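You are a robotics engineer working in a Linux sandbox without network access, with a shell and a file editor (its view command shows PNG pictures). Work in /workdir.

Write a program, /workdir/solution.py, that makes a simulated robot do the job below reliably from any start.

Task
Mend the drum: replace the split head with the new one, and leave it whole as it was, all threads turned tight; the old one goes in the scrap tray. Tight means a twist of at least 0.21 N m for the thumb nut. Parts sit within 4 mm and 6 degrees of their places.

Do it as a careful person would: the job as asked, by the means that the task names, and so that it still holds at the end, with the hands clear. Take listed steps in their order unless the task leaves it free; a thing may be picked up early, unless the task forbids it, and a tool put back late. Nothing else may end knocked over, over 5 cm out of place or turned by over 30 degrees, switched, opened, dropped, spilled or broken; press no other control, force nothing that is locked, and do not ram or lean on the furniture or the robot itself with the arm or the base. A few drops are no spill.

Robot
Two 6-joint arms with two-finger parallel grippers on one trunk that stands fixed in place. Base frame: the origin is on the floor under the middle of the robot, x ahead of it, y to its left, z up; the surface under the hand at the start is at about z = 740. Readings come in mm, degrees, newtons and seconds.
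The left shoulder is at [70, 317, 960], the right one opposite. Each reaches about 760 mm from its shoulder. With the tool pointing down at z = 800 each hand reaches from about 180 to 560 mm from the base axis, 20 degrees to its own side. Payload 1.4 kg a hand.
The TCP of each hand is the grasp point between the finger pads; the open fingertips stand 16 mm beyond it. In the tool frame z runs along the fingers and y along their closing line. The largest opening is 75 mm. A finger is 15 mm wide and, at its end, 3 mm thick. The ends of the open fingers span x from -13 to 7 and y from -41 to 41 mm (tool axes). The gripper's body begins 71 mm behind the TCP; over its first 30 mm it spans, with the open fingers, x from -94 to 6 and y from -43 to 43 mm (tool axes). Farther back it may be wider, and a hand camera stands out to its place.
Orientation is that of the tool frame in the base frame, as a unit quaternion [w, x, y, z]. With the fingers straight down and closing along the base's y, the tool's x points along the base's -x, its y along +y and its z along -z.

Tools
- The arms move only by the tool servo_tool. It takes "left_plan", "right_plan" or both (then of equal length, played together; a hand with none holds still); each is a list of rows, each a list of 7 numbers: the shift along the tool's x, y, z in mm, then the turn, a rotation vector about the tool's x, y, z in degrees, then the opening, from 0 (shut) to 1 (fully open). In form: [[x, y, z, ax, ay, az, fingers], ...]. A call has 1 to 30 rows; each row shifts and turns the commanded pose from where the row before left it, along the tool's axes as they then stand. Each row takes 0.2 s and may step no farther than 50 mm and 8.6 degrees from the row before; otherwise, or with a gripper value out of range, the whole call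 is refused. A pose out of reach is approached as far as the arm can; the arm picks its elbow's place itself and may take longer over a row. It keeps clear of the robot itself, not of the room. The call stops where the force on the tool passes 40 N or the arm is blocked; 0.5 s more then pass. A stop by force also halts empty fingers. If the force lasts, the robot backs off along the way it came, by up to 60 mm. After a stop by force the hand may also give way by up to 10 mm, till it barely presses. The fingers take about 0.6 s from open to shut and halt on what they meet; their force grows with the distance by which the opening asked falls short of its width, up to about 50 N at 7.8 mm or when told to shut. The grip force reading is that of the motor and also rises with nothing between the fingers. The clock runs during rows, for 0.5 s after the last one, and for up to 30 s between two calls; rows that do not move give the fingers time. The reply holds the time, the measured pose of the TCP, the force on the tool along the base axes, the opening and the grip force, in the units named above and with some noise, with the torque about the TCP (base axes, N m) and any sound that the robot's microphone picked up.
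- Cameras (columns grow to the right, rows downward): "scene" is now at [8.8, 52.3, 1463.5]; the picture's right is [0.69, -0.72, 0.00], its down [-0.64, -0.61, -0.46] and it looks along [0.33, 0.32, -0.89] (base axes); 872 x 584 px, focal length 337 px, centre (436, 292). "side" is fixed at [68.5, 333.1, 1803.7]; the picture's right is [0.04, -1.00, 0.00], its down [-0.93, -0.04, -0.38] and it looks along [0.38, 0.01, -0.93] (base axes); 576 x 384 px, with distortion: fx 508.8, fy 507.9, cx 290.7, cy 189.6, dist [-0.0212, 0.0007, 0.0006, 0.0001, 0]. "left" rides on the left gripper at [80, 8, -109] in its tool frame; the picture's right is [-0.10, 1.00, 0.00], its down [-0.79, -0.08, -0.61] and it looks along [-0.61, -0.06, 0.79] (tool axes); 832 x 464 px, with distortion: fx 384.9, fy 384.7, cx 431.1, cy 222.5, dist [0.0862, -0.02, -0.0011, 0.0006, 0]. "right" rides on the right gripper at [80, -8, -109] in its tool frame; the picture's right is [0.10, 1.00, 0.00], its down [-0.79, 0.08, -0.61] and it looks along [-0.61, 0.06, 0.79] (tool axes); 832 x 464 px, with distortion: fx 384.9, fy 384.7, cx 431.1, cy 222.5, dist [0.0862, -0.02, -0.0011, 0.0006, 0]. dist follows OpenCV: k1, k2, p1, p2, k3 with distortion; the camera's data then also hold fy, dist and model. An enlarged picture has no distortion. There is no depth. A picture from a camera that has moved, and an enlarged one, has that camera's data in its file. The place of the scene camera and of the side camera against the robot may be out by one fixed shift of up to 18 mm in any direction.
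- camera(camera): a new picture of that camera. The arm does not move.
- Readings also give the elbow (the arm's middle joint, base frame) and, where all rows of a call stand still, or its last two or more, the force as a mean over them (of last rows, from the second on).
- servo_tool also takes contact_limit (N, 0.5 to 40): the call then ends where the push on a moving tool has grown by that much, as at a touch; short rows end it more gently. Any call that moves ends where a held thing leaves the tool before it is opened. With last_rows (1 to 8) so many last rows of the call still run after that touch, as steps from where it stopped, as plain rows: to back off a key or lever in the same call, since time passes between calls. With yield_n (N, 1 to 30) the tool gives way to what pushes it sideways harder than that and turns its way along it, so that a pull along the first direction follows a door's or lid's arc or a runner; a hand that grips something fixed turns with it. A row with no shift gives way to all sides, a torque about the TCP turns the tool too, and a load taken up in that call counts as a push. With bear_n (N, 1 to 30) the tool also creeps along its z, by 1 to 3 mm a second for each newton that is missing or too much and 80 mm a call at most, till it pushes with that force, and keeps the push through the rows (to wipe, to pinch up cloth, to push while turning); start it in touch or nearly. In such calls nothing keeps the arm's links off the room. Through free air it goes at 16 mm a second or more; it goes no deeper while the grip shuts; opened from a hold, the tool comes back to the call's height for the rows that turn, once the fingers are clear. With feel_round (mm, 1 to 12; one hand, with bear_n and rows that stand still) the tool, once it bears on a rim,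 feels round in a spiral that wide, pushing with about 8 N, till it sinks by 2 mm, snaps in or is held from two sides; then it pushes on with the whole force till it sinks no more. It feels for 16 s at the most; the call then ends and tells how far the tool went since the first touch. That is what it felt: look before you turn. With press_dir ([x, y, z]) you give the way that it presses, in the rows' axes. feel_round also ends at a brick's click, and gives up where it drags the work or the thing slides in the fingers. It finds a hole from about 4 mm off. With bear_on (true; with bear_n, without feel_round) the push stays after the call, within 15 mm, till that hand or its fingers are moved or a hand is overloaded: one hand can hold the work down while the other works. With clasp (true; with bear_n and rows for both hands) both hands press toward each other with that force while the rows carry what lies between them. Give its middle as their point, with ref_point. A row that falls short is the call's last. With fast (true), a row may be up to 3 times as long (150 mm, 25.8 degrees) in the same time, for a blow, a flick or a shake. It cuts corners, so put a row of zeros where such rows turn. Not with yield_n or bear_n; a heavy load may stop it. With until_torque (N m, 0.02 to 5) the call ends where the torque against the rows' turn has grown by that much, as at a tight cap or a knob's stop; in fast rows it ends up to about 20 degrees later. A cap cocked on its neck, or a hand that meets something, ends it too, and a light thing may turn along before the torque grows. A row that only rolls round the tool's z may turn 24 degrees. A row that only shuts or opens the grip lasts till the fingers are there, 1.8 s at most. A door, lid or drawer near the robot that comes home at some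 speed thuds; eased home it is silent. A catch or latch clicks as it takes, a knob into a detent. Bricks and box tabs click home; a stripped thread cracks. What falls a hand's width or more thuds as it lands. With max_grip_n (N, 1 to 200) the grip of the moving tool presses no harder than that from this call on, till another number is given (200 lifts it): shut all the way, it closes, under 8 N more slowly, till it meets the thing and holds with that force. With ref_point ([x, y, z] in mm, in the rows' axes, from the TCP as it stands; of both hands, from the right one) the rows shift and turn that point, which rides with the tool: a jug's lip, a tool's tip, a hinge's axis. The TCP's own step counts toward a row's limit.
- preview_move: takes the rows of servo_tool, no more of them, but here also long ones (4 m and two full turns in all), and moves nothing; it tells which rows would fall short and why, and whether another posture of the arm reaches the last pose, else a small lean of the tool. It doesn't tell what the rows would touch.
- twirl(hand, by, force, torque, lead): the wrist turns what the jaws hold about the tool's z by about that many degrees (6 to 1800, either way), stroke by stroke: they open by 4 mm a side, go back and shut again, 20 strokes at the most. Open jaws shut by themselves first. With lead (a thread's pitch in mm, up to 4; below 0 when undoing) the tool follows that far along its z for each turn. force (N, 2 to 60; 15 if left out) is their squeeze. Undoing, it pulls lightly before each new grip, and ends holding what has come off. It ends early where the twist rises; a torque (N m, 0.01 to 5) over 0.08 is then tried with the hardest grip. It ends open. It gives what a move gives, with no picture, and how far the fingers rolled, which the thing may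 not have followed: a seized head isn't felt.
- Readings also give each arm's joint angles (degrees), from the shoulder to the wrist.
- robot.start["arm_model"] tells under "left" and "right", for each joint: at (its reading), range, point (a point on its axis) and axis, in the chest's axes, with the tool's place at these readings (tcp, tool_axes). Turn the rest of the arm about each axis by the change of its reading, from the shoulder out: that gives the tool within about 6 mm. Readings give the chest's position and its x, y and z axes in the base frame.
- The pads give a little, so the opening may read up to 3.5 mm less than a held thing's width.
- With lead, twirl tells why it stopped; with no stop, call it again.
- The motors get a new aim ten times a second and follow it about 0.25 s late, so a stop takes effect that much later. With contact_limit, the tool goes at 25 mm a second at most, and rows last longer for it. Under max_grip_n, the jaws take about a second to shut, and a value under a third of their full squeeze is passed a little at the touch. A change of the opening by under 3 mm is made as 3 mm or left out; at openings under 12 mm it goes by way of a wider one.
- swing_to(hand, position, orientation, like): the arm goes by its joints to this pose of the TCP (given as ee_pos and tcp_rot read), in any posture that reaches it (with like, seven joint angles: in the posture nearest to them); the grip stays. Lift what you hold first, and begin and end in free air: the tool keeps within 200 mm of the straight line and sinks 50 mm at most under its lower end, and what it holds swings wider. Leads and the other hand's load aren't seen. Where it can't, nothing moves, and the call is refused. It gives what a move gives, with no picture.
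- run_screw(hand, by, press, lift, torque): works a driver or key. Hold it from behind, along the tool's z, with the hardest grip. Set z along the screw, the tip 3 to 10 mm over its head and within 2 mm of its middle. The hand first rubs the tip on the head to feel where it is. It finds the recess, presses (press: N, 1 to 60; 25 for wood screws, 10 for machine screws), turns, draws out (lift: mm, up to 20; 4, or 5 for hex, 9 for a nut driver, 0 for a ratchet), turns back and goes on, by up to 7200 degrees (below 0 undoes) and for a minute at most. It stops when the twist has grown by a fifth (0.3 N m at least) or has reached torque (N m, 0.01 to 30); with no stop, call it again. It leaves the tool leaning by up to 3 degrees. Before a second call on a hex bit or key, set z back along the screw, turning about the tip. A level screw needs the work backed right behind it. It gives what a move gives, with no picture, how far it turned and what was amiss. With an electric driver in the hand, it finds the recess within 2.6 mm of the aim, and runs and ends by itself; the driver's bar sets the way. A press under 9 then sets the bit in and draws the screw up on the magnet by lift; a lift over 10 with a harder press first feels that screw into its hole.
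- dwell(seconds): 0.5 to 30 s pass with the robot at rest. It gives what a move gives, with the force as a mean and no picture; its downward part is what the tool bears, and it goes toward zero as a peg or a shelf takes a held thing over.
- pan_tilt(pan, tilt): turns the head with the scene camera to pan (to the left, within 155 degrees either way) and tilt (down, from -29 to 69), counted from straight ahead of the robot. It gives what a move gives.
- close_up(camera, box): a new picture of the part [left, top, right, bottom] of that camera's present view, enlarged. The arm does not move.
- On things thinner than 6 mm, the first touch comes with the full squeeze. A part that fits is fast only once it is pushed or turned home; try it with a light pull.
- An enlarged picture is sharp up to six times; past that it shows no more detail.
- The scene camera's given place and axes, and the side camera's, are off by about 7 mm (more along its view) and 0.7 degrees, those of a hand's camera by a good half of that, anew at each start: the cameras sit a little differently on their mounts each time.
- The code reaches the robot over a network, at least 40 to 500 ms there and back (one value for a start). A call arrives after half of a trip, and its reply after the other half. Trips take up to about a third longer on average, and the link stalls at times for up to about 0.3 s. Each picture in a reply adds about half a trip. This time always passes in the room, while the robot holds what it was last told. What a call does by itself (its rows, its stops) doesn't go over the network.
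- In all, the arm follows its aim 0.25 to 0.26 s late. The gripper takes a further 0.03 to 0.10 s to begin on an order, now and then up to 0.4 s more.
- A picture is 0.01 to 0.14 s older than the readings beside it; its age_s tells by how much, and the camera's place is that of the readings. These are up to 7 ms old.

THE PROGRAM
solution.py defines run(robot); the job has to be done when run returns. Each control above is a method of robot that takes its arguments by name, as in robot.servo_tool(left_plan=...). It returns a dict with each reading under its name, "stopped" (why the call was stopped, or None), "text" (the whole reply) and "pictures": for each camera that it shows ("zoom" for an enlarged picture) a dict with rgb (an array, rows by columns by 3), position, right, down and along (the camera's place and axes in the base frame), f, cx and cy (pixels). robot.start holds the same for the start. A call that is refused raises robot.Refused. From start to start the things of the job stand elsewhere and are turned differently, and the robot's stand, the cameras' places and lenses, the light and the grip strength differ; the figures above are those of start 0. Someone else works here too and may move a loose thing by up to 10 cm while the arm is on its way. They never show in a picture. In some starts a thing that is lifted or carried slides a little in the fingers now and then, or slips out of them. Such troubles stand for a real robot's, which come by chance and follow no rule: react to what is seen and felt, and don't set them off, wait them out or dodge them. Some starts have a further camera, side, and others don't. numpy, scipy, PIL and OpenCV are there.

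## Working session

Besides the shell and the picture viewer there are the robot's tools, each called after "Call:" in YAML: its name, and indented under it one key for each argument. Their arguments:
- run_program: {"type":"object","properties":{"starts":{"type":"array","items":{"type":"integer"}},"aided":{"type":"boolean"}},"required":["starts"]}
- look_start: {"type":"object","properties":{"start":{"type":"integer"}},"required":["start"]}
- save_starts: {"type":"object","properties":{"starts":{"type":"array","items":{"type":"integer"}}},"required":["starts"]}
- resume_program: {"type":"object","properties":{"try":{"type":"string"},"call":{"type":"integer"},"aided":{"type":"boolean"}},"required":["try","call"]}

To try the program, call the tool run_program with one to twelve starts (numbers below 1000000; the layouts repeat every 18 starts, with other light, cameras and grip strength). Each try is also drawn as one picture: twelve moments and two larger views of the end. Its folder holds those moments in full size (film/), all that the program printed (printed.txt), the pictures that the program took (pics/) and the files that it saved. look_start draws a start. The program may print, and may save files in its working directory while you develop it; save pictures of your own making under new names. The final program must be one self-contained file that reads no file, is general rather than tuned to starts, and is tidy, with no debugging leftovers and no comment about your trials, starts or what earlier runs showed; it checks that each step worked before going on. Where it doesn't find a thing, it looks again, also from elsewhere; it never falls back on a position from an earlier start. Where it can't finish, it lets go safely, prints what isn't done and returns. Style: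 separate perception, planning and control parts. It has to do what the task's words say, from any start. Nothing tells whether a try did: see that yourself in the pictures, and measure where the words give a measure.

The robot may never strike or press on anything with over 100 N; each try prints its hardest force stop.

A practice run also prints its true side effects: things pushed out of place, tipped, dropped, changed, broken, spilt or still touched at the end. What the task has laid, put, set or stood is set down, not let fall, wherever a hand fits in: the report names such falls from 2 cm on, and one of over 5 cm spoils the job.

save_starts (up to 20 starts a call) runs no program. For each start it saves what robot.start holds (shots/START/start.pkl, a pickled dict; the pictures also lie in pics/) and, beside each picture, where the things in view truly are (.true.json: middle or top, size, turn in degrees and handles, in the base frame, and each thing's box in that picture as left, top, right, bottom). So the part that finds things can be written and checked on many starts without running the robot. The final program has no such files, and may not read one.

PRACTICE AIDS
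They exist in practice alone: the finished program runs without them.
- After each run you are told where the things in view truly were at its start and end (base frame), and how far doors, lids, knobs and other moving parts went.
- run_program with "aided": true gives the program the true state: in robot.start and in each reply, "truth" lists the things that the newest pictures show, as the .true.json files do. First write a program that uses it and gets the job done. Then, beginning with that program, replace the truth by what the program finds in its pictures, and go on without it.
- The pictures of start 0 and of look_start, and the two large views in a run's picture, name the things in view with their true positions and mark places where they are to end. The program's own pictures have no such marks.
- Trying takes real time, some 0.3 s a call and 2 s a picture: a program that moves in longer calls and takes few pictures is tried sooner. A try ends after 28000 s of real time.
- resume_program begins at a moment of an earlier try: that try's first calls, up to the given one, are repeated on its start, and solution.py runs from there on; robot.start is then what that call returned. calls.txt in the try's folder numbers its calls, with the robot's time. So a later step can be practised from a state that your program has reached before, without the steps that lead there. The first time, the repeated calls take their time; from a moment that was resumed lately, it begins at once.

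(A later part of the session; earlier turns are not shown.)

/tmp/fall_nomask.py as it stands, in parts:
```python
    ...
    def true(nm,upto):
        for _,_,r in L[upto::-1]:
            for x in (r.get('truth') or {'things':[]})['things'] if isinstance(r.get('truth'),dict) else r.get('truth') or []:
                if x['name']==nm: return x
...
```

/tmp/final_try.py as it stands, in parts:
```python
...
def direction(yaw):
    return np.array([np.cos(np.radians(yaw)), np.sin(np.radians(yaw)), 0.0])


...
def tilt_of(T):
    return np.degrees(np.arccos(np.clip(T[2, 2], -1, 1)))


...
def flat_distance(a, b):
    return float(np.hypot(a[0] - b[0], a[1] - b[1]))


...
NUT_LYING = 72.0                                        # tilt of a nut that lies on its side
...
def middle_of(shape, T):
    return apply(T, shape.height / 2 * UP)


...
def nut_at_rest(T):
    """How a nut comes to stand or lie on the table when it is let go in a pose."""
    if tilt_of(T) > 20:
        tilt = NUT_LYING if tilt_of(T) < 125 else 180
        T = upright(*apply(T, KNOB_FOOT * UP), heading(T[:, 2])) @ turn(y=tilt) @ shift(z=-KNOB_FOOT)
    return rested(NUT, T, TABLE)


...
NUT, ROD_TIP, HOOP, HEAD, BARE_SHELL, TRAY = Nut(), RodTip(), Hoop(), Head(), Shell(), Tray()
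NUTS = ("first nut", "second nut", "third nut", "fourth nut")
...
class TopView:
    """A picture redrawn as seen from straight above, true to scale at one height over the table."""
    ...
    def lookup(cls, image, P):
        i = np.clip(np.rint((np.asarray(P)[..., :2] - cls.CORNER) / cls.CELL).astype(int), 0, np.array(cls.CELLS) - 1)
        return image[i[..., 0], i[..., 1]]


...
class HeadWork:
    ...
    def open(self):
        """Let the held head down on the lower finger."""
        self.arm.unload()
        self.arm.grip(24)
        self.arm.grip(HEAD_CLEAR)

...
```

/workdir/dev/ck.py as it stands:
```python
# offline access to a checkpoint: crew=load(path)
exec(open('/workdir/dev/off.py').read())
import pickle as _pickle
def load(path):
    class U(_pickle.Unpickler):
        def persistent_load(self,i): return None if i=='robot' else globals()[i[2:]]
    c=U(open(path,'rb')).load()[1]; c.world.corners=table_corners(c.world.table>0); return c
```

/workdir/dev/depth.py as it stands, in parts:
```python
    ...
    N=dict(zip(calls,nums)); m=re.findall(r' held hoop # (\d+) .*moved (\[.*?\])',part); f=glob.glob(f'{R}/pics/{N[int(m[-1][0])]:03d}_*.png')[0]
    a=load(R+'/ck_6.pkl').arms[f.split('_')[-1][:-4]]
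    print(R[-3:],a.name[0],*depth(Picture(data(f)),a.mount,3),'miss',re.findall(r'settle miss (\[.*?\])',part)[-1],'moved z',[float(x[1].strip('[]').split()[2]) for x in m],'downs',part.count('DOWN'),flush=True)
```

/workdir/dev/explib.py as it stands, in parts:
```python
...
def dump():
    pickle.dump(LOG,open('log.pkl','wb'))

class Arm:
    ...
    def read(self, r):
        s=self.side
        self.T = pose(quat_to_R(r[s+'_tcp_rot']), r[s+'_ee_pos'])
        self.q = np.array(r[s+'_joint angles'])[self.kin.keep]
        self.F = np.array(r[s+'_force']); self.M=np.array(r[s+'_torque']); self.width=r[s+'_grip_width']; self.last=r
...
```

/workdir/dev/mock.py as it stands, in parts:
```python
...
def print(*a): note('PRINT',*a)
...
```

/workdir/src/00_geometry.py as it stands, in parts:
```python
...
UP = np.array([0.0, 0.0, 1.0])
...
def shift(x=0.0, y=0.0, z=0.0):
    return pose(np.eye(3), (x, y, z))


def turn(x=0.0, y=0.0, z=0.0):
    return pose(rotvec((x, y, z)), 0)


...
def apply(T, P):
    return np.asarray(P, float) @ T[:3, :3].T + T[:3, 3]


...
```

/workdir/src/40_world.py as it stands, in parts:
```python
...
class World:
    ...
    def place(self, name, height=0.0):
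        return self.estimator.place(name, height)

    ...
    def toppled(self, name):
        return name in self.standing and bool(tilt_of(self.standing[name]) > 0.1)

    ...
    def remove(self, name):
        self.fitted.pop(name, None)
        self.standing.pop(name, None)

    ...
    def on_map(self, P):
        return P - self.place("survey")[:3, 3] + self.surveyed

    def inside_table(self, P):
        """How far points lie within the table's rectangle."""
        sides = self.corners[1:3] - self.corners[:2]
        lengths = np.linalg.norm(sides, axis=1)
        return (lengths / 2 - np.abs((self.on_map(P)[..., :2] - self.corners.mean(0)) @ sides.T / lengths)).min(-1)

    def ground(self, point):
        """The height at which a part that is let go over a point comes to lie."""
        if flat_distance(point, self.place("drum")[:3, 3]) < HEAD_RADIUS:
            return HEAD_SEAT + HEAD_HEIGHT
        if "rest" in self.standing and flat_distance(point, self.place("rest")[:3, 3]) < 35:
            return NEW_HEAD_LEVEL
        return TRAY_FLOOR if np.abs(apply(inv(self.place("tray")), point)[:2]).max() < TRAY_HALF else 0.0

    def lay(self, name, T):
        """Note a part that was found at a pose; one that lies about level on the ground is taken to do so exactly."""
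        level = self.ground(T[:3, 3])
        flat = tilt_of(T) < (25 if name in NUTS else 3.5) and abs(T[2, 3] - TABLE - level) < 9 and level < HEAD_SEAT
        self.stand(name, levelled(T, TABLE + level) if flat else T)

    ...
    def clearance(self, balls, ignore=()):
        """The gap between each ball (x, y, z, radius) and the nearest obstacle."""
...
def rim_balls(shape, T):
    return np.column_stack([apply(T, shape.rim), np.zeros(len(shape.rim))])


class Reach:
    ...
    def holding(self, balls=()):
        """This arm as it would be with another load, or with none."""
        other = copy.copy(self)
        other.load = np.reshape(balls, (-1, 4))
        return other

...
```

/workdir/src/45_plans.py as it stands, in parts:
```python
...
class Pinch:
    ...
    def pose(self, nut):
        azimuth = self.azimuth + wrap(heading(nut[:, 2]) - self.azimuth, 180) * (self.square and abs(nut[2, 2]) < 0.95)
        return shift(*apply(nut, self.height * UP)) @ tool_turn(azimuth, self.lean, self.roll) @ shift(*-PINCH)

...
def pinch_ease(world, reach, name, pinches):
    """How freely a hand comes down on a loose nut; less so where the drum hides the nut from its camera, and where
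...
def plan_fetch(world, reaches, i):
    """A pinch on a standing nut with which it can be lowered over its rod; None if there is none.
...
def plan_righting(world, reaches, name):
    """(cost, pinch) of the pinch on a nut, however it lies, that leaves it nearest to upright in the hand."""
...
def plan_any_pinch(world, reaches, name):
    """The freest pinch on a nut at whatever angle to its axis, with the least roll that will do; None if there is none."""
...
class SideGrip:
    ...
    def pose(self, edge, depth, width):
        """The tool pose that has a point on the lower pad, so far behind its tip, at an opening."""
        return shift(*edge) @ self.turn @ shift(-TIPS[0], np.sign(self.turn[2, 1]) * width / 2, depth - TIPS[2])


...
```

```bash
cd /workdir; export OMP_NUM_THREADS=1; grep -n "LEAFLET_HEIGHT\|^NUT_LYING\|def nut_at_rest" -A0 src/*.py; grep -n "def nut_at_rest" -A16 src/*.py | cut -d- -f3- ; grep -n "def tool_turn" -A6 src/00_geometry.py; cat > /tmp/t295.py <<'E'
exec(open('/workdir/dev/ck.py').read())
import time
c=load('/workdir/runs/039_start259/ck_7.pkl'); w=c.world
print(w.place('drum')[:3,3], w.place('home')[:3,3], list(w.fitted), list(w.standing))
off=w.place('home')[:3,3]-[417,7,740]; off[2]=0
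for a in c.arms.values():
    a.reach.other_arm=np.zeros((0,4))
name=NUTS[2]; w.remove(name)
for az in (-20,0,20):
    T=turn(z=az+180)@turn(y=NUT_LYING); T=nut_at_rest(shift(*(np.array([626,-102,760])+off-apply(T,18*UP)))@T)
    w.lay(name,T)
    print(az,T[:3,3],T[:3,2],'leaflet dist',TopView.lookup(w.leaflet,w.on_map(middle_of(NUT,T))))
    t=time.time(); cost,p=plan_righting(w,c.reaches,name); print(' right',cost,p and vars(p))
    p=plan_any_pinch(w,c.reaches,name); print(' any',p and vars(p), p and pinch_ease(w,c.arms[p.side].reach.holding(),name,[p]), time.time()-t)
E
python /tmp/t295.py; grep -h -i "leaflet" -A14 shots/*/*.true.json 2>/dev/null | head -30; ls shots | head -30 | tr '\n' ' '
```

```text
src/20_shapes.py:15:NUT_LYING = 72.0                                        # tilt of a nut that lies on its side
--
src/20_shapes.py:19:LEAFLET_HEIGHT = 270.0
--
src/20_shapes.py:208:def nut_at_rest(T):
--
src/40_world.py:163:            gap = np.minimum(gap, prism(TopView.lookup(self.leaflet, self.on_map(P)), TABLE + LEAFLET_HEIGHT) - 15)
src/20_shapes.py:208:def nut_at_rest(T):
    """How a nut comes to stand or lie on the table when it is let go in a pose."""
    if tilt_of(T) > 20:
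        tilt = NUT_LYING if tilt_of(T) < 125 else 180
        T = upright(*apply(T, KNOB_FOOT * UP), heading(T[:, 2])) @ turn(y=tilt) @ shift(z=-KNOB_FOOT)
    return rested(NUT, T, TABLE)


def rod_pose(i, height=0.0):
    return QUARTERS[i] @ shift(ROD_CIRCLE, 0, height)


NUT, ROD_TIP, HOOP, HEAD, BARE_SHELL, TRAY = Nut(), RodTip(), Hoop(), Head(), Shell(), Tray()
NUTS = ("first nut", "second nut", "third nut", "fourth nut")
SHAPES = {"drum": BARE_SHELL, "tray": TRAY, "old head": HEAD, "new head": HEAD, "hoop": HOOP, **dict.fromkeys(NUTS, NUT),
          "rest": Block(38, 45), "hoop's place": Block(HOOP.radius, HOOP.height)}
FALLEN = {**SHAPES, "hoop": FallenHoop()}
110:def tool_turn(azimuth, lean=0.0, roll=0.0):
111-    """Fingers down with the camera on the side away from azimuth; lean tips the fingers toward azimuth."""
112-    return turn(z=azimuth) @ turn(y=-lean) @ turn(y=180) @ turn(z=roll)
113-
114-
115-def axis_rot(axis, angle):
116-    """Rotation matrices about a coordinate axis for an array of angles in radians."""
[419.3   9.6 740. ] [415.7   8.5 740. ] ['new head', 'hoop', 'first nut', 'second nut', 'third nut', 'fourth nut'] ['old head', 'rest']
-20 [ 640.8 -106.3  746.3] [-0.9  0.3  0.3] leaflet dist 59.18759
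 right 180.0 None
 any {'side': 'right', 'azimuth': 0, 'lean': 45, 'height': 20.3, 'square': False, 'roll': 0} [-2.2] 0.7724320888519287
0 [ 641.8 -100.5  746.3] [-1.   0.   0.3] leaflet dist 59.18759
 right 180.0 None
 any {'side': 'right', 'azimuth': 0, 'lean': 45, 'height': 20.3, 'square': False, 'roll': 0} [-2.2] 0.7640929222106934
20 [640.8 -94.6 746.3] [-0.9 -0.3  0.3] leaflet dist 59.18759
 right 180.0 None
 any {'side': 'right', 'azimuth': 0, 'lean': 45, 'height': 20.3, 'square': False, 'roll': 0} [-2.2] 0.7723715305328369
0 1 10 100 101 102 103 104 105 106 107 108 109 11 110 111 112 113 114 115 116 117 118 119 12 13 14 15 16 17 
```

```bash
cd /workdir; export OMP_NUM_THREADS=1; python - <<'E'
import json,glob
seen=set()
for f in sorted(glob.glob('shots/*/**/*.true.json',recursive=True)):
    d=json.load(open(f)); L=d if isinstance(d,list) else d.get('things',d)
    for t in L:
        if isinstance(t,dict) and 'leaflet' in str(t.get('name')):
            s=int(f.split('/')[1])%18
            if s not in seen: seen.add(s); print(s,f.split('/')[1],{k:v for k,v in t.items() if k not in('box','name')})
E
grep -n "def map_table" -A42 src/25_scene.py; grep -n "class TopView" -A32 src/25_scene.py
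```

```text
10 10 {'centre': [717.0, -242.0, 873.0], 'size': [420.0, 193.0, 265.0], 'yaw': -140.0, 'tilt': 0, 'foot_top_z': [740.0, 1005.0]}
12 102 {'centre': [592.0, -331.0, 873.0], 'size': [420.0, 193.0, 265.0], 'yaw': -134.0, 'tilt': 0, 'foot_top_z': [740.0, 1005.0]}
13 103 {'centre': [708.0, -251.0, 873.0], 'size': [420.0, 193.0, 265.0], 'yaw': -131.0, 'tilt': 0, 'foot_top_z': [740.0, 1005.0]}
16 106 {'centre': [668.0, -307.0, 873.0], 'size': [420.0, 193.0, 265.0], 'yaw': -133.0, 'tilt': 0, 'foot_top_z': [740.0, 1005.0]}
17 107 {'centre': [689.0, -321.0, 873.0], 'size': [420.0, 193.0, 265.0], 'yaw': -136.0, 'tilt': 0, 'foot_top_z': [740.0, 1005.0]}
11 11 {'centre': [753.0, -226.0, 873.0], 'size': [420.0, 193.0, 265.0], 'yaw': -139.0, 'tilt': 0, 'foot_top_z': [740.0, 1005.0]}
5 113 {'centre': [672.0, -327.0, 873.0], 'size': [420.0, 193.0, 265.0], 'yaw': -136.0, 'tilt': 0, 'foot_top_z': [740.0, 1005.0]}
6 114 {'centre': [682.0, -374.0, 873.0], 'size': [420.0, 193.0, 265.0], 'yaw': -136.0, 'tilt': 0, 'foot_top_z': [740.0, 1005.0]}
7 115 {'centre': [659.0, -284.0, 873.0], 'size': [420.0, 193.0, 265.0], 'yaw': -136.0, 'tilt': 0, 'foot_top_z': [740.0, 1005.0]}
9 117 {'centre': [674.0, -283.0, 873.0], 'size': [420.0, 193.0, 265.0], 'yaw': -131.0, 'tilt': 0, 'foot_top_z': [740.0, 1005.0]}
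14 14 {'centre': [609.0, -318.0, 873.0], 'size': [420.0, 193.0, 265.0], 'yaw': -136.0, 'tilt': 0, 'foot_top_z': [740.0, 1005.0]}
4 4 {'centre': [706.0, -272.0, 873.0], 'size': [420.0, 193.0, 265.0], 'yaw': -135.0, 'tilt': 0, 'foot_top_z': [740.0, 1005.0]}
169:def map_table(pic, camera, colours, round_things):
170-    """Masks of the table top, bare or behind the known things, and of the leaflet, the large pale patch on it."""
171-    view = TopView(pic, camera, 0)
172-    table = largest_patch((distance_from(colours.green(view)) < 12) | colours.wood(view), 20)
173-    known = np.zeros(TopView.CELLS, bool)
174-    for T, radius, height in round_things:
175-        for z in np.linspace(0, height, 4):
176-            scale = (camera[2, 3] - TABLE) / (camera[2, 3] - TABLE - z)
177-            known |= TopView.distance(camera[:3, 3] + scale * (T[:3, 3] - camera[:3, 3])) < radius * scale
178-    whole = convex_patch(table)
179-    pale = whole & ~table & ~known & (distance_from(colours.white(view)) < 50)
180-    strange = distance_from(whole & (table | known)) > 12
181-    return whole & (distance_from(strange) > 12), convex_patch(largest_patch(pale, 60))
182-
183-
184-def table_corners(table):
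185-    """Corners of the smallest rectangle round a table that is seen in part."""
186-    return cv2.boxPoints(cv2.minAreaRect(TopView.GRID[table].astype(np.float32)))
7:class TopView:
8-    """A picture redrawn as seen from straight above, true to scale at one height over the table."""
9-
10-    CELL, CORNER, CELLS = 4.0, np.array([100.0, -750.0]), (240, 430)
11-    GRID = CORNER + CELL * np.indices(CELLS).transpose(1, 2, 0)
12-
13-    def __init__(self, pic, camera, height):
14-        P = apply(inv(camera), np.dstack([self.GRID, np.full(self.CELLS, TABLE + height)]))
15-        px = pic.project(P)
16-        self.seen = pic.free(px.reshape(-1, 2)).reshape(self.CELLS) & (P[..., 2] > 25)
17-        rgb = np.log(pic.sample(pic.rgb, px).astype(np.float32) + 15)
18-        self.light = rgb.mean(-1)
19-        self.grain = cv2.medianBlur(np.abs(self.light - cv2.medianBlur(self.light, 5)), 5)
20-        self.blue = cv2.medianBlur(rgb[..., 2] - rgb[..., 0], 3)
21-        self.green = rgb[..., 1] - np.maximum(rgb[..., 0], rgb[..., 2])
22-
23-    @classmethod
24-    def ring(cls, image, inner, outer):
25-        """Mean of an image over a ring round each cell."""
26-        n = int(outer / cls.CELL)
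27-        r = cls.CELL * np.hypot(*np.mgrid[-n:n + 1, -n:n + 1])
28-        kernel = ((r >= inner) & (r <= outer)).astype(np.float32)
29-        return cv2.filter2D(image.astype(np.float32), -1, kernel / kernel.sum(), borderType=cv2.BORDER_CONSTANT)
30-
31-    @classmethod
32-    def beside(cls, image, offset):
33-        return np.roll(image, tuple(-np.rint(offset[:2] / cls.CELL).astype(int)), (0, 1))
34-
35-    @classmethod
36-    def peaks(cls, score, least, count=3):
37-        score = cv2.GaussianBlur(score.astype(np.float32), (0, 0), 0.7)
38-        top = np.argwhere((score >= cv2.dilate(score, np.ones((21, 21), np.uint8))) & (score > least))
39-        return [tuple(i) for i in top[np.argsort(-score[top[:, 0], top[:, 1]])[:count]]]
```

```bash
cd /workdir; export OMP_NUM_THREADS=1; for f in runs/*/ck_6.pkl; do echo $f; done | sed 's/runs\///; s/\/ck_6.pkl//' | tail -40 | tr '\n' ' '; echo; cat dev/off.py | head -20; cat src/50_arm.py | sed -n 1,260p
```

```text
033_start235 033_start236 033_start237 033_start238 033_start239 034_start100 034_start101 034_start102 034_start103 034_start104 034_start106 034_start107 034_start108 034_start109 034_start110 034_start111 038_start240 038_start242 038_start243 038_start244 038_start245 038_start246 038_start247 038_start248 038_start249 038_start250 038_start251 039_start252 039_start253 039_start254 039_start255 039_start256 039_start257 039_start258 039_start259 039_start260 039_start261 039_start262 039_start263 041_start266 
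import pickle,sys,glob,time,os
def note(*a): pass
exec(''.join(open(f).read() for f in sorted(glob.glob('/workdir/src/*.py'))))
np.set_printoptions(precision=1, suppress=True, linewidth=220)
START=pickle.load(open('/workdir/shots/0/start.pkl','rb'))
def maps():
    if os.path.exists('/workdir/dev/maps.pkl'): return pickle.load(open('/workdir/dev/maps.pkl','rb'))
    out={}
    for f in sorted(glob.glob('/workdir/runs/01[34]_start*/scene.pkl')):
        data,t=pickle.load(open(f,'rb'))[0]; t=t['things'] if isinstance(t,dict) else t
        pic=head_picture(data); D=find_drum(pic,pic.pose); col=Colours(pic,pic.pose,D); H=find_new_head(pic,pic.pose,col,D); Tr=find_tray(pic,pic.pose,col)
        if H is None: H=upright(686,167,771); continue
        rt=[(D,118,105),(H,100,47)]; w,l=map_table(pic,pic.pose,col,rt); b=table_outline(w)
        for d2,_ in pickle.load(open(f,'rb'))[1:]:
            p2=head_picture(d2); w|=b&map_table(p2,p2.pose,Colours(p2,p2.pose,D),rt)[0]
        c=[x for x in t if x['name']=='drum hoop'][0]['centre']
        out[int(f.split('start')[1].split('/')[0])%18]=(D,H,Tr,w,l,np.r_[np.array(c[:2])-D[:2,3],0])
    pickle.dump(out,open('/workdir/dev/maps.pkl','wb')); return out


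# ======================================================================================
# Control: the arms and the head
# ======================================================================================

class Unfinished(Exception):
    """The job cannot go on; the text says why."""


class Mishap(Exception):
    """A step did not go as planned; the robot looks again before it repeats the step."""


def needed(plan, trouble):
    """A plan that must have been found."""
    if plan is None:
        raise Mishap(trouble)
    return plan


class SceneCamera:
    """The camera on the robot's head."""

    name = "scene"
    NOISE = np.array([0.3, 0.3, 0.6, 0.1, 0.1, 0.08])

    def __init__(self, robot):
        self.robot, self.lens = robot, Picture(robot.start["pictures"]["scene"])
        self.first = self.angles = np.array(robot.start["head pan, tilt"], float)
        self.given = self.lens.pose

    def turn_to(self, pan, tilt):
        self.robot.pan_tilt(pan=float(pan), tilt=float(tilt))
        self.angles = np.array([pan, tilt])
        self.given = turn(z=pan - self.first[0]) @ self.lens.pose @ turn(x=self.first[1] - tilt)

    def face(self, point):
        tilt = min(np.degrees(np.arctan2(self.given[2, 3] - point[2], np.hypot(*point[:2]) - 50)), 68)
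        if np.hypot(*((self.angles - (heading(point), tilt)) * (np.cos(np.radians(tilt)), 1))) > 10:
            self.turn_to(heading(point), tilt)

    def picture(self, box=None):
        if box is None:
            pic = head_picture(self.robot.camera(camera=self.name)["pictures"][self.name])
        else:
            pic = head_picture(self.robot.close_up(camera=self.name, box=box)["pictures"]["zoom"])
        self.given = pic.pose
        return pic


class Arm:
    """Moves a hand to true poses: it undoes the estimated errors and leads each joint by its friction."""

    FRICTION = np.array([0.25, 0.8, 0.7, 0.45, 0.35, 0.4])
    FULL_WIDTH = 75.0
    NOISE = np.array([0.12, 0.12, 0.12, 0.05, 0.05, 0.05])

    def __init__(self, robot, name, world):
        self.robot, self.name, self.estimator = robot, name, world.estimator
        self.kin = Kinematics(robot.start, name)
        self.estimator.add_arm(name, self.kin)
        self.reach = Reach(world, name, self.kin)
        self.q = None
        self._read(robot.start)
        self.command, self.aim, self.way = self.q.copy(), self.q.copy(), np.zeros(6)
        self.friction, self.sag = self.FRICTION.copy(), np.zeros(6)
        self.opening = self.width
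        self.lens = Picture(robot.start["pictures"][name])
        self.given_mounts = [inv(self.kin.forward(self.q)) @ self.lens.pose]
        self.mount = self.given_mounts[0]
        self.load = self.load_pose = None               # name of the held part, and its pose in the tool's frame

    def _read(self, reply):
        prefix = self.name + "_"
        R = Rotation.from_quat(np.roll(reply[prefix + "tcp_rot"], -1)).as_matrix()
        q = self.kin.inverse(pose(R, reply[prefix + "ee_pos"]))
        if self.q is not None:
            self.estimator.arm_moved(self.name, q - self.q)
        self.q, self.width, self.angles = q, reply[prefix + "grip_width"], reply[prefix + "joint angles"]
        self.torque = np.array(reply[prefix + "torque"])
        self.reply, self.force = reply, np.array(reply[prefix + "force"])  #DBG

    @property
    def tool(self):
        return self.estimator.tool(self.name, self.q)

    @property
    def camera(self):
        return self.tool @ self.mount

    def joints(self, T):
        return self.estimator.joints(self.name, T)

    def miss(self, T):
        """Where the hand is, seen from a pose that it was sent to."""
        return (inv(T) @ self.tool)[:3, 3]

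    def hold(self, name, T):
        self.load, self.load_pose, self.reach.load = name, T, rim_balls(SHAPES[name], T)

    @property
    def gripping(self):
        """Whether something keeps the fingers wider open than they were told."""
        return self.width > self.opening + 1

    def unload(self):
        self.load, self.load_pose, self.reach.load = None, None, np.zeros((0, 4))

    def picture(self, box=None, masked=True):
        """A picture from the hand's camera; the joint values are brought up to that moment."""
        if box is None:
            pic = Picture(self.robot.camera(camera=self.name)["pictures"][self.name])
        else:
            pic = Picture(self.robot.close_up(camera=self.name, box=box)["pictures"]["zoom"])
        first = self.given_mounts[0]
        self.given_mounts.append(inv(self.kin.forward(self.q)) @ pic.pose)
        given = first @ twist(np.median([untwist(inv(first) @ T) for T in self.given_mounts[-40:]], axis=0))
        self.q = self.kin.inverse(pic.pose @ inv(given))
        if masked:
            for hull in Fingers(self.width).hulls():
                pic.block(apply(inv(self.mount), hull))
        return pic

    def _send(self, commands, opening, **options):
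        """Play commanded joint values as rows; returns whether a torque that was asked for ended them."""
        most = 3.0 if options.get("fast") else 1.0
        rows, ends, at = [], [], self.kin.forward(self.command)
        for goal in self.kin.forward(np.clip(commands, self.kin.lo + 0.5, self.kin.hi - 0.5)):
            step = untwist(inv(at) @ goal)
            count = int(max(np.linalg.norm(step[:3]) / 49, np.linalg.norm(step[3:]) / 8.55) / most) + 1
            for k in range(count, 0, -1):
                step = np.round(untwist(inv(at) @ goal) / k, 8)
                at = at @ twist(step)
                rows.append([*step.tolist(), float(np.clip(opening / self.FULL_WIDTH, 0, 1))])
                ends.append(at)
        for i in range(0, len(rows), 30):
            try:
                reply = self.robot.servo_tool(**{self.name + "_plan": rows[i:i + 30]}, **options)
            except self.robot.Refused as refusal:
                raise Mishap(f"a move was refused: {refusal}") from refusal
            self._read(reply)
            self.command, self.opening = self.kin.inverse(ends[i:i + 30][-1]), opening
            if reply["stopped"] or "out of reach" in reply["text"]:
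                self.command, self.aim, self.way = self.q.copy(), self.q.copy(), np.zeros(6)
                if "torque grew" in (reply["stopped"] or ""):
                    return True
                raise Mishap(reply["stopped"] or f"a pose is beyond the {self.name} arm's reach")
        return False

    def _anchor(self):
        """Command the present pose outright, since the small errors of rows add up in the commanded pose."""
        command = self.q + self.sag
        T = self.kin.forward(command)
        try:
            reply = self.robot.swing_to(hand=self.name, position=T[:3, 3].tolist(), like=self.angles,
                                        orientation=np.roll(Rotation.from_matrix(T[:3, :3]).as_quat(), 1).tolist())
        except self.robot.Refused:
            note('   anchor refused')  #DBG
            return
        before = self.q  #DBG
        self._read(reply)
        if np.abs(self.q - before).max() > 0.5: note('   anchor moved', self.q - before)  #DBG
        self.command, self.aim, self.way = self.q.copy() if reply["stopped"] else command, self.q.copy(), np.zeros(6)

    def play(self, path, opening=None, free=False, **options):
        """Follow read joint values, each joint led by its friction in the way that it is going; a new opening is
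        set first. A move through free air also tells how large that friction is."""
        if self.kin.margin(np.array(path)).min() < min(self.kin.margin(self.aim) - 1, -8):
            raise Mishap(f"a pose is beyond the {self.name} arm's reach")
        opening = self.opening if opening is None else opening
        commands = [self.command] * (2 if opening < self.opening else int(opening > self.opening))
        trailing, run = self.q.copy() if free else self.aim.copy(), np.zeros(6)
        for q in path:
            way = np.where(np.abs(q - trailing) > 0.03, np.sign(q - trailing), self.way)
            run = np.where(way == self.way, run, 0) + 0.7 * np.abs(q - trailing)
            trailing += 0.7 * (q - trailing)
            self.way, self.aim = way, q
            commands.append(q + self.sag + way * self.friction)
        twisted = self._send(commands, opening, **options)
        if free:
            short = np.clip(self.aim - self.q, -0.6, 0.6) * (run > 0.8)
            self.sag = np.clip(self.sag + 0.1 * short, -0.5, 0.5)
            self.friction = np.clip(self.friction + 0.15 * short * self.way, 0.4 * self.FRICTION, 2 * self.FRICTION)
        return twisted

    def line(self, T, step=25.0, angle=6.0):
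        """Read joint values along the straight way to a true pose."""
        start = self.estimator.tool(self.name, self.aim)
        move = untwist(inv(start) @ T)
        count = int(max(np.linalg.norm(move[:3]) / step, np.linalg.norm(move[3:]) / angle)) + 1
        return list(self.joints(np.array([between(start, T, (k + 1) / count) for k in range(count)])))

    def glide(self, T, step=25.0, **options):
        """Go straight to a true pose, by steps of so many mm."""
        path = self.line(T, step)
        self.play(path + path[-1:], **options)

    def settle(self, T, step, lead=(0, 0, 0), **options):
        """Glide to a true pose, and again with a longer lead where the hand falls short; returns the lead to use next."""
        for _ in range(5):
            self.glide(T @ shift(*lead), step, **options)
            miss, options = self.miss(T), {}
            note('   settle miss', miss, 'lead', np.array(lead))  #DBG
            lead = np.clip(lead - 0.3 * miss, -7, 7)
            if np.linalg.norm(miss) < 4.5 and miss[2] < 3:
                break
        if np.linalg.norm(miss) > 7 or miss[2] > 4.5:
            raise Mishap("the fingers did not get round what they should grip")
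        return lead

    def wind(self, T, drop, radius, turns):
        """Go down from a true pose on a narrow helix, so that a hole finds its pin."""
        shares = np.linspace(0, 1, 8 * turns + 1)[1:]
        poses = [shift(*(radius * min(3 * s, 1) * direction(360 * turns * s) - drop * s * UP)) @ T for s in shares]
        self.play(list(self.joints(np.array(poses + [shift(z=-drop) @ T] * 2))))

    def travel(self, goal, opening=None, step=35.0, angle=7.5, rest=2):
        """Go by the joints, on a clear way, to read joint values; each leg starts and ends gently."""
        self._anchor()
        opening = self.opening if opening is None else opening
        stops = self.reach.route(self.aim, goal, max(self.width, opening)) if self.kin.margin(goal) > 0 else None
        path = [self.aim]
        for stop in needed(stops, f"the {self.name} arm finds no clear way"):
            poses = self.kin.forward(np.linspace(path[-1], stop, 9))
            moves = np.array([untwist(inv(a) @ b) for a, b in zip(poses[:-1], poses[1:])])
            count = int(8 * max(np.linalg.norm(moves[:, :3], axis=1).max() / step,
                                np.linalg.norm(moves[:, 3:], axis=1).max() / angle)) + 2
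            path += list(path[-1] + np.outer(gentle_shares(count), stop - path[-1]))
        self.play(path[1:] + [goal] * rest, opening, free=True)
        note('   travel', self.name[0], 'miss', self.aim - self.q, 'fr', self.friction, 'sag', self.sag)  #DBG

    def relax(self):
        """Stop pressing on anything: aim at where the hand is."""
        self.aim, self.way = self.q.copy(), np.zeros(6)
        self._send([self.q + self.sag], self.opening)

    def back_off(self):
        """Raise what is held a little; or open the empty fingers and draw them back, by another way where one is barred."""
        if self.load:
            goals = [shift(z=np.clip(TABLE + 170 - self.tool[2, 3], 10, 40)) @ self.tool]
        else:
            self.grip(min(self.width + 16, self.FULL_WIDTH))
            goals = [self.tool @ shift(z=-30), shift(z=30) @ self.tool] * bool(self.tool[2, 3] < TABLE + 200)
        for T in goals:
            if self.kin.margin(self.joints(T)) > 0:
                with contextlib.suppress(Mishap):
                    self.glide(T, step=6)
                    return

    def hoist(self, rise, step, drift=(0, 0, 0), **options):
        """Raise the hand, and again where the arm sags under its load."""
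        goal = shift(*drift) @ shift(z=rise) @ self.tool
        top = goal[2, 3]
        for _ in range(3):
            self.glide(goal, step, **options)
            note('   hoist short', top - self.tool[2, 3])  #DBG
            if top - self.tool[2, 3] < 7:
                return
            goal, options = shift(z=top - self.tool[2, 3]) @ goal, {}
```

```bash
cd /workdir; export OMP_NUM_THREADS=1 OPENBLAS_NUM_THREADS=1; cat > dev/mc_nut.py <<'E'
exec(open('/workdir/dev/ck.py').read())
paths=[f'/workdir/runs/038_start{s}/ck_6.pkl' for s in range(246,252)]+[f'/workdir/runs/039_start{s}/ck_6.pkl' for s in range(252,264)]
paths=paths[int(sys.argv[1])::2]
rng=np.random.default_rng(int(sys.argv[1])); out=[]
for path in paths:
    c=load(path); w=c.world; row=''
    for i,name in enumerate(NUTS):
        home=w.pose(name).copy()
        for k in range(5):
            w.remove(name)
            for _ in range(100):
                p=home[:3,3]+rng.uniform(60,135)*direction(rng.uniform(0,360))
                T=turn(z=rng.uniform(0,360))@turn(y=NUT_LYING*(k>1)); T=nut_at_rest(shift(*(p-apply(T,18*UP)))@T)
                m=middle_of(NUT,T); lf=w.leaflet; w.leaflet=None
                g=w.clearance(rim_balls(NUT,T),['table']).min(); w.leaflet=lf
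                if g>3 and w.inside_table(m)>20 and TopView.lookup(lf,w.on_map(m))>22 and w.ground(m)==0: break
            w.lay(name,T); kind='.'; e=15
            if not (not w.toppled(name) and plan_fetch(w,c.reaches,i)):
                kind='r'
                if plan_righting(w,c.reaches,name)[1] is None:
                    pin=plan_any_pinch(w,c.reaches,name)
                    e=pinch_ease(w,c.arms[pin.side].reach.holding(),name,[pin])[0] if pin else -99
                    kind='X' if pin is None else 'a' if e>0 else 'b'
            row+=kind
            if kind in 'Xb':
                w.remove(name)
                out.append((path,i,T,kind,e,float(TopView.lookup(lf,w.on_map(m))),g,flat_distance(m,w.place('drum')[:3,3])))
        w.lay(name,home); row+=' '
    print(path[-12:-9],row,flush=True)
pickle.dump(out,open(f'/tmp/mc_nut{sys.argv[1]}.pkl','wb'))
for o in out: print(o[0][-12:-9],o[1],o[2][:2,3],'tilt %.0f'%tilt_of(o[2]),o[3],'ease %.1f leaf %.0f gap %.0f drum %.0f'%o[4:])
E
time (python dev/mc_nut.py 0 > /tmp/a.txt 2>&1 & python dev/mc_nut.py 1 > /tmp/b.txt 2>&1; wait); cat /tmp/a.txt /tmp/b.txt
```

```text
246 .abXX ..rrr ..rar arraa 
248 ..rrr ..arr ..arr .raba 
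250 aarba rrara a.bab ..ara 
252 ..aaa ..rra r.aaa r.Xar 
254 ..rrr ..rrr ..arr .aaba 
256 r.ara ..arr .aXaa a.arb 
258 a.raa ..aar r.rrr a.rar 
260 ..rrr ..rrr .rrrr ..rar 
262 raaar ..rar ..ara ..aba 
246 0 [ 610.2 -150.8] tilt 72 b ease -4.6 leaf 45 gap 89 drum 227
246 0 [731.   -7.8] tilt 72 X ease -99.0 leaf 113 gap 49 drum 299
246 0 [ 671.5 -101.8] tilt 72 X ease -99.0 leaf 37 gap 136 drum 249
248 3 [ 369.9 -119.2] tilt 72 b ease -2.2 leaf 205 gap 5 drum 133
250 0 [207.9  -6.9] tilt 72 b ease -3.9 leaf 446 gap 88 drum 220
250 2 [ 611.  -112.6] tilt 72 b ease -0.6 leaf 65 gap 126 drum 238
250 2 [ 579.8 -133.6] tilt 72 b ease -0.6 leaf 65 gap 131 drum 235
252 3 [613.4 321.3] tilt 72 X ease -99.0 leaf 40 gap 84 drum 233
254 3 [720.4 194.8] tilt 72 b ease -4.6 leaf 39 gap 85 drum 251
256 2 [142.7 -63.5] tilt 72 X ease -99.0 leaf 446 gap 109 drum 236
256 3 [ 571.9 -178.6] tilt 72 b ease -0.0 leaf 64 gap 47 drum 247
262 3 [ 585.2 -127.5] tilt 72 b ease -0.6 leaf 62 gap 122 drum 226
247 .raar ..arr ..rar a.raa 
249 ..aaa ..arr ..bar aarba 
251 .bbba arrra araar .aarr 
253 ..rra ..rrr .rrra r.abb 
255 ..rar ..rra .raaa .rrra 
257 ..arr ..rrr ..rra .rarr 
259 a.baa ..rrr ..arr aarbr 
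261 ..bra ..aar a.rrr ..arr 
263 aaXaa r.rar ..rar .rarb 
249 2 [ 555.5 -162.1] tilt 72 b ease -0.6 leaf 59 gap 115 drum 226
249 3 [ 632.  -119.7] tilt 72 b ease -4.6 leaf 48 gap 108 drum 243
251 0 [ 566.3 -259.6] tilt 0 b ease -4.2 leaf 32 gap 68 drum 251
251 0 [ 543.3 -287.2] tilt 72 b ease -5.1 leaf 28 gap 48 drum 252
251 0 [ 560.1 -270.6] tilt 72 b ease -4.6 leaf 41 gap 61 drum 242
253 3 [ 569.7 -227.8] tilt 72 b ease -4.6 leaf 22 gap 145 drum 286
253 3 [ 548.8 -215.5] tilt 72 b ease -1.1 leaf 54 gap 103 drum 267
259 0 [ 655.7 -111.1] tilt 72 b ease -5.4 leaf 45 gap 137 drum 256
259 3 [ 587.9 -189.2] tilt 72 b ease -4.6 leaf 39 gap 124 drum 244
261 0 [557.3  11.2] tilt 72 b ease -3.9 leaf 168 gap 24 drum 156
263 0 [718.   36.1] tilt 72 X ease -99.0 leaf 128 gap 54 drum 317
263 3 [ 596.3 -136.4] tilt 72 b ease -4.6 leaf 48 gap 131 drum 249
real	1m6.670s
user	2m3.026s
sys	0m1.681s
```

```bash
cd /workdir; grep -l "left the tool\|slipped" runs/0[2-4]*/printed.txt | while read f; do d=$(dirname $f); echo "== $d $(tail -1 $d/calls.txt)"; grep -A1 "left the tool\|slipped" $f | cut -c1-110 | head -6; tail -1 $f | cut -c1-120; done | head -120
```

```text
== runs/023_start41 997 2110.3 s servo_tool
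Trying again: stopped in row 11 (right hand): the held thing left the tool; the commanded pose is now the meas
The drum is mended.
The drum is mended.
== runs/025_start38 1297 2387.7 s servo_tool
Trying again: stopped in row 13 (left hand): the held thing left the tool; the commanded pose is now the measu
The drum is mended.
The drum is mended.
== runs/025_start44 1146 2116.8 s servo_tool
Trying again: stopped in row 14 (left hand): the held thing left the tool; the commanded pose is now the measu
The drum is mended.
The drum is mended.
== runs/025_start58 1190 2137.4 s servo_tool
Trying again: stopped in row 5 (left hand): the held thing left the tool; the commanded pose is now the measur
Trying again: the hoop is not seen where it was
The drum is mended.
== runs/027_start219 1184 2172.4 s servo_tool
Trying again: stopped in row 4 (left hand): the held thing left the tool; the commanded pose is now the measur
The drum is mended.
The drum is mended.
== runs/027_start222 1117 2072.8 s servo_tool
Trying again: stopped in row 10 (left hand): the held thing left the tool; the commanded pose is now the measu
The drum is mended.
The drum is mended.
== runs/027_start226 1211 2126.8 s servo_tool
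Trying again: stopped in row 6 (right hand): the held thing left the tool; the commanded pose is now the measu
The drum is mended.
The drum is mended.
== runs/033_start235 1300 2527.9 s servo_tool
Trying again: stopped in row 12 (left hand): the held thing left the tool; the commanded pose is now the measu
Trying again: stopped in row 12 (left hand): the held thing left the tool; the commanded pose is now the measu
The drum is mended.
The drum is mended.
== runs/034_start102 792 1634.2 s servo_tool
Trying again: stopped in row 4 (left hand): the held thing left the tool; the commanded pose is now the measur
Trying again: the second nut is not seen where it was
Stopped because a pose is beyond the right arm's reach. Not done: put the thumb nuts back, tighten the thumb nuts, leave
== runs/034_start104 1729 3727.0 s servo_tool
Trying again: stopped in row 7 (left hand): the held thing left the tool; the commanded pose is now the measur
Trying again: the second nut is not seen where it was
The drum is mended.
== runs/034_start105 552 1206.5 s close_up
Trying again: stopped in row 17 (left hand): the held thing left the tool; the commanded pose is now the measu
Trying again: the hoop is not seen where it was
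<run_path>.Unfinished: no arm can take the hoop
== runs/040_start274 1236 2440.7 s servo_tool
Trying again: stopped in row 10 (right hand): the held thing left the tool; the commanded pose is now the meas
The drum is mended.
The drum is mended.
== runs/045_start276 1192 2082.1 s servo_tool
Trying again: stopped in row 1 (right hand): the held thing left the tool; the commanded pose is now the measu
The drum is mended.
The drum is mended.
== runs/047_start299 1372 2513.8 s servo_tool
Trying again: stopped in row 12 (left hand): the held thing left the tool; the commanded pose is now the measu
Trying again: the second nut is not seen where it was
Trying again: stopped in row 1 (left hand): the held thing left the tool; the commanded pose is now the measur
Trying again: the fourth nut is not seen where it was
The drum is mended.
```

```bash
cd /workdir; cat src/80_heads.py; sed -n 343,470p src/45_plans.py
```

```text
# ======================================================================================
# The job: the heads
# ======================================================================================

class HeadWork:
    """Carries a head by its edge, with the hand coming from the side."""

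    def __init__(self, crew, name, target):
        self.world, self.eyes, self.name = crew.world, crew.eyes, name
        self.source = source = "drum" if name in self.world.fitted else name
        if crew.load:
            roll = 90 if crew.arm.load_pose[1, 2] * tool_turn(0, 90, 90)[2, 1] > 0 else -90
            self.taking = self.leaving = plan_side_grip(self.world, crew.arm.reach.holding(), roll, target)[1]
        else:
            _, self.taking, self.leaving = plan_head_move(self.world, crew.reaches, source, target)
        if self.leaving is None:
            raise Mishap(f"no arm can carry the {name} to the {target}")
        fresh = self.leaving.side not in crew.calibrated
        self.arm = crew.take_arm(self.leaving.side)
        if fresh and not crew.load:
            _, *grips = plan_head_move(self.world, [self.arm.reach], source, target)
            self.taking, self.leaving = grips if grips[1] else (self.taking, self.leaving)
        note('HEAD', source, self.taking.side, self.taking.roll, self.taking.azimuth, self.taking.pitch, self.leaving.azimuth, self.leaving.pitch, 't', self.arm.reply['t'])  #DBG

    def enter(self, depth):
        """Bring the open fingers round the head's edge; returns where that edge is."""
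        arm, grip = self.arm, self.taking

        def edge(rise=0.0):
            return grip.edge(self.world.pose(self.name)[:3, 3]) + rise * grip.up
        arm.travel(arm.joints(grip.pose(edge(25), -25, HEAD_CLEAR)), HEAD_CLEAR)
        self.eyes.confirm(arm, self.source)
        arm.glide(grip.pose(edge(-4), -20, HEAD_CLEAR), step=6, free=True)
        self.eyes.look(arm, self.source, doubts=Eyes.DOUBTS[:2])
        T = grip.pose(edge(-4), depth, HEAD_CLEAR)
        arm.glide(T, step=4)
        note('   enter miss', arm.miss(T), arm.force)  #DBG
        if np.linalg.norm(arm.miss(T)) > 9:
            raise Mishap(f"the fingers did not get round the {self.name}")
        return edge()

    def lift(self, depth, rise, drift=(0, 0, 0)):
        """Close on the head, which then lies flat between the pads, and raise it."""
        arm, flat = self.arm, SideGrip(self.arm.name, self.taking.roll, 0, 0)
        arm.grip(0)
        by_ring = arm.width < HEAD_HEIGHT - 5
        arm.hold(self.name, inv(flat.pose(flat.edge(np.zeros(3)), *((5, arm.width + 1) if by_ring else (depth, HEAD_HEIGHT)))))
        self.world.remove(self.name)
        arm.hoist(rise, 6, drift, free=True)
        self.eyes.check_load(arm)

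    def tilted(self, edge, lever, more=0.0):
        """Where the near edge is once the head, hinged so far ahead of it, lies along the fingers."""
        tilt = np.radians(self.taking.pitch + more)
        return edge + lever * (np.sin(tilt) * self.taking.up + (1 - np.cos(tilt)) * self.taking.ahead)

    def take_from_shell(self):
        """Tilt the head up on the lower finger until it lies along the fingers, and only then close them."""
        arm, grip = self.arm, self.taking
        edge = self.enter(SHALLOW - 1)
        self.world.touch()
        arm.glide(grip.pose(edge + 20 * UP, SHALLOW, HEAD_CLEAR), step=4)
        arm.glide(grip.pose(self.tilted(edge, HEAD_RADIUS + SHELL_RADIUS, 1), SHALLOW + 5, HEAD_HEIGHT), step=4)
        self.lift(SHALLOW + 3, 40, 3 * grip.ahead)

    def take_up(self):
        """Likewise for a head whose edge stands free: on its rest, or where it has fallen askew."""
        arm, world, grip = self.arm, self.world, self.taking
        q = plan_view(arm.reach, arm.mount, middle_of(HEAD, world.pose(self.name)), 0, 280, 40)
        if q is not None:
            arm.travel(q, Arm.FULL_WIDTH)
            self.eyes.confirm(arm, self.name)
        edge = self.enter(DEEP)
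        if "rest" not in world.standing and self.name == "new head":
            world.stand("rest", world.place(self.name))
        arm.glide(grip.pose(self.tilted(edge, 125), DEEP, HEAD_HEIGHT), step=4)
        self.lift(DEEP, 45)

    def take(self):
        if self.source == "drum":
            self.take_from_shell()
        elif not self.arm.load:
            self.take_up()

    def open(self):
        """Let the held head down on the lower finger."""
        self.arm.unload()
        self.arm.grip(24)
        self.arm.grip(HEAD_CLEAR)

    def leave_in_tray(self):
        """Stand the far edge on the tray's floor, then lower the near edge on the lower finger."""
        arm, world, grip = self.arm, self.world, self.leaving

        def touching():
            T = grip.pose(tray_edge(world, grip), SHALLOW, HEAD_HEIGHT)
            return shift(z=TABLE + TRAY_FLOOR - apply(T @ arm.load_pose, HEAD.rim)[:, 2].min()) @ T
        self.eyes.look(self.eyes.scene, "tray")
        arm.travel(arm.joints(shift(z=35) @ touching()))
        self.eyes.check_load(arm)
        self.eyes.confirm(arm, "tray")
        arm.glide(shift(z=-5) @ touching(), step=5)
        edge, rises = tray_edge(world, grip), np.arange(10.0, 30, 3)
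        self.open()
        free = arm.reach.ease([grip.pose(edge + rise * UP, SHALLOW, HEAD_CLEAR) for rise in rises], HEAD_CLEAR) > 3
        rise = rises[np.argmax(free)] if free.any() else rises[-1]
        world.stand(self.name, shift(*(edge + HEAD_RADIUS * grip.ahead)), (8, 8, 1))
        arm.glide(grip.pose(edge + rise * UP, SHALLOW, HEAD_CLEAR), step=5)
        arm.glide(grip.pose(edge + (rise + 4) * UP, -12, HEAD_CLEAR), step=4)
        arm.glide(grip.pose(edge + 70 * UP, -12, HEAD_CLEAR), step=10)

    def lay_on_shell(self):
        """Hook the far side of the collar over the shell, then let the near side down on the lower finger."""
        arm, world, grip = self.arm, self.world, self.leaving

        def hooking(beyond, above):
            """The tool pose that has the collar's far lip so far beyond and above the shell's far rim."""
            lying = grip.turn @ arm.load_pose
            lip = apply(lying, SHELL_RADIUS * unit((grip.ahead @ lying[:3, :3]) * [1, 1, 0]))
            return shift(*(world.place("drum", SHELL_TOP + above)[:3, 3] + (SHELL_RADIUS + beyond) * grip.ahead - lip)) @ grip.turn
        self.eyes.look(self.eyes.scene, "drum")
        arm.travel(arm.joints(hooking(4, 35)))
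        for above in (10, -10):
            self.eyes.check_load(arm)
            self.eyes.look(arm, "drum", doubts=Eyes.DOUBTS[:2])
            self.eyes.sight(arm)
            arm.glide(hooking(4, above), step=4)
        arm.glide(hooking(-5, -13), step=2)
        world.touch()
        world.fitted[self.name] = SEATS[self.name]
        edge, across = grip.edge(world.place("drum", HEAD_SEAT)[:3, 3]), np.cross(UP, grip.ahead)
        edge += across * ((hooking(0, 0)[:3, 3] - edge) @ across)
        self.open()
        for rise, depth, step in ((SHELL_TOP - HEAD_SEAT + 6, 5, 4), (-3, 3, 3), (-3, -20, 5), (30, -25, 10)):
            arm.glide(grip.pose(edge + rise * UP, depth, HEAD_CLEAR), step=step)


def nudge_head(crew, name, T):
    """Push a head that lies askew on the shell, with the pose T in the drum's frame, toward its seat."""
    world = crew.world
    side, (high, clear, centred) = needed(plan_nudge(world, crew.reaches, crew.arm.name, T), f"no finger can push the {name} over")
    world.fitted[name] = T
    arm = crew.take_arm(side)
    arm.travel(arm.joints(world.place("drum") @ high), 0)
    crew.eyes.confirm(arm, "drum")
    arm.settle(world.place("drum") @ clear, 8, free=True)
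    arm.glide(world.place("drum") @ centred, step=2)
    note('NUDGE', side, untwist(T), 'miss', arm.miss(world.place("drum") @ centred), arm.force)  #DBG
    world.touch()
    world.fitted[name] = SEATS[name]
    for stop in (clear, high):
        arm.glide(world.place("drum") @ stop, step=8)

HEAD_CLEAR = 34.0                       # opening at which the fingers pass round a head's edge
HEAD_WAYS = (("drum", "tray"), ("new head", "drum"))
SHALLOW, DEEP = 8.0, 18.0               # how far the lower finger reaches under a head on the shell, and elsewhere


def tray_edge(world, grip):
    """Where the near edge of a head lies when the head is at the tray's far side."""
    tray = world.place("tray", TRAY_FLOOR)
    room = (TRAY_HALF - 10 - HEAD_RADIUS) / np.abs(grip.ahead @ tray[:3, :2]).max()
    return grip.edge(tray[:3, 3] + room * grip.ahead)


def head_stations(world, where, grip):
    """The tool poses that the hand passes through as it takes or leaves a head, and what it may touch there."""
    if where == "drum":
        edge, ignore = grip.edge(world.place("drum", HEAD_SEAT)[:3, 3]), FITTED
        steps = (-4, SHALLOW), (-4, -20), (25, -25), (160 * np.sin(np.radians(grip.pitch)) + 20, DEEP)
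    elif where == "tray":
        edge, ignore = tray_edge(world, grip), FITTED[1:]
        steps = (2 * HEAD_RADIUS * np.sin(np.radians(grip.pitch)) + 35, SHALLOW), (25, SHALLOW), (32, -12), (70, -12)
    else:
        edge, ignore = grip.edge(world.pose(where)[:3, 3]), (where, *FITTED[1:])
        steps = (-4, DEEP - 6 * world.toppled(where)), (-4, -20), (25, -25), (70, DEEP)
    return [grip.pose(edge + rise * grip.up, depth, HEAD_CLEAR) for rise, depth in steps], ignore


def plan_side_grip(world, reach, roll, where):
    """(cost, grip) of the flattest free side grip at the drum, at the tray or at a head that lies elsewhere."""
    best, up = (np.inf, None), world.pose(where)[:3, 2]
    pitches = {"drum": (10, 14, 18, 22, 26), "tray": (20, 26, 32, 38, 44, 50)}
    for pitch in pitches.get(where, (2, 6) * world.toppled(where) + (10, 14, 18, 22)):
        grips = [SideGrip(reach.side, roll, azimuth, pitch, up) for azimuth in range(-150, 151, 3)]
        stations = [head_stations(world, where, grip) for grip in grips]
        ease = reach.ease([poses for poses, _ in stations], HEAD_CLEAR, stations[0][1]).min(1)
        ease = np.minimum(ease, (np.roll(ease, 1) + ease + np.roll(ease, -1)).clip(0) / 3 + 1)
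        cost = pitch / (3 if where == "tray" else 1) - 1.5 * min(ease.max(), 9)
        if ease.max() > 2.5 and cost < best[0]:
            best = cost, grips[ease.argmax()]
        if ease.max() >= 9:
            break
    return best


def plan_head_move(world, reaches, source, target):
    """(cost, grip, grip): the side grips of one arm at the two ends of a head's way; None where there are none."""
    options = [(999.0, None, None)]
    for reach, roll in itertools.product(reaches, (-90, 90)):
        cost, take = plan_side_grip(world, reach, roll, source)
        if take:
            more, leave = plan_side_grip(world, reach, roll, target)
            options.append((cost + more, take, leave))
    return min(options, key=lambda option: option[0])


def plan_nudge(world, reaches, side, head):
    """(side, poses) for shut fingers that come down beside the low side of a head and push it to the shell's middle;
    None if no arm can. The head's pose and the tool's are in the drum's frame."""
    low, options = heading(head[:2, 3] + 40 * head[:2, 2]), []
    for reach, aside, way, lean in itertools.product(reaches, (0, -12, 12, -24, 24, -36, 36), (90, -90), (0, 15, 30)):
        clear = HEAD_RADIUS + head[:3, 3] @ direction(low + aside) + 18
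        poses = [turn(z=low + aside) @ shift(radius, 0, HEAD_SEAT + rise) @ tool_turn(way, lean) @ shift(*-TIPS)
                 for radius, rise in ((clear, 55), (clear, -5), (HEAD_RADIUS + 3, -5))]
        ease = reach.ease(world.place("drum") @ poses, 0, ["drum"]).min()
        if ease > 4:
            options.append((abs(aside) / 6 + lean / 8 + 3 * (reach.side != side) - min(ease, 8), reach.side, poses))
    return min(options, key=lambda option: option[0])[1:] if options else None


def plan_hoop_spot(world, reaches, side, grip, start):
    """(cost, pose) of the place on the table where a hand, coming from a tool pose, parks the hoop so that it least
    hinders the change of heads."""
    carrier = next(reach for reach in reaches if reach.side == side).holding(rim_balls(HOOP, inv(grip)))
    places = free_places(world, EAR_REACH - 12, HOOP_HEIGHT, world.place("drum")[:3, 3])
    found = spots(carrier, places, lambda place: [upright(*place, yaw) @ grip for yaw in range(0, 360, 20)], HOOP_CLEAR)
    options = [(np.inf, None)]
    for rank, (_, (T, *_)) in enumerate(itertools.islice(found, 3)):
        cost = 2 * rank + 60 * (not carrier.goes_plainly(start, shift(z=25) @ T))
        world.stand("hoop's place", T @ inv(grip))
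        options.append((cost + sum(plan_head_move(world, reaches, *way)[0] for way in HEAD_WAYS), T @ inv(grip)))
        world.remove("hoop's place")
    return min(options, key=lambda option: option[0])


def plan_hoop(world, reaches, eye):
    """(cost, side, grip, the hoop's pose on the table) for parking the hoop; all but the cost are None if no arm can."""
    options, hoop = [(np.inf, None, None, None)], world.pose("hoop")
    for reach in reaches:
        for cost, grip in hoop_takes(world, reach, eye, hoop):
            with world.without("hoop"):
                more, spot = plan_hoop_spot(world, reaches, reach.side, grip, shift(z=60) @ hoop @ grip)
            options += [(cost + more, reach.side, grip, spot)] * (spot is not None)
            if any(option[1] == reach.side for option in options) and min(option[0] for option in options) < 16:
                break
    note('  hoop options', [(round(o[0]), o[1][0], o[3][:2, 3].round()) for o in options[1:]])  #DBG
    return min(options, key=lambda option: option[0])


def later_room(world, reaches, eye):
    """Balls for the room that the parked hoop, the hands and the heads will need as the heads are changed."""
    balls, spot = [np.zeros((0, 4))], plan_hoop(world, reaches, eye)[3]
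    if spot is not None:
        world.stand("hoop's place", spot)
        balls.append([*spot[:3, 3], EAR_REACH])
    for way in HEAD_WAYS:
        for where, grip in zip(way, filter(None, plan_head_move(world, reaches, *way)[1:])):
            reach = next(reach for reach in reaches if reach.side == grip.side)
            balls += list(reach.balls(reach.joints(np.array(head_stations(world, where, grip)[0])), HEAD_CLEAR))
            note('  head plan', where, grip.side, grip.roll, grip.azimuth, grip.pitch)  #DBG
    world.remove("hoop's place")
    return np.vstack(balls)
```

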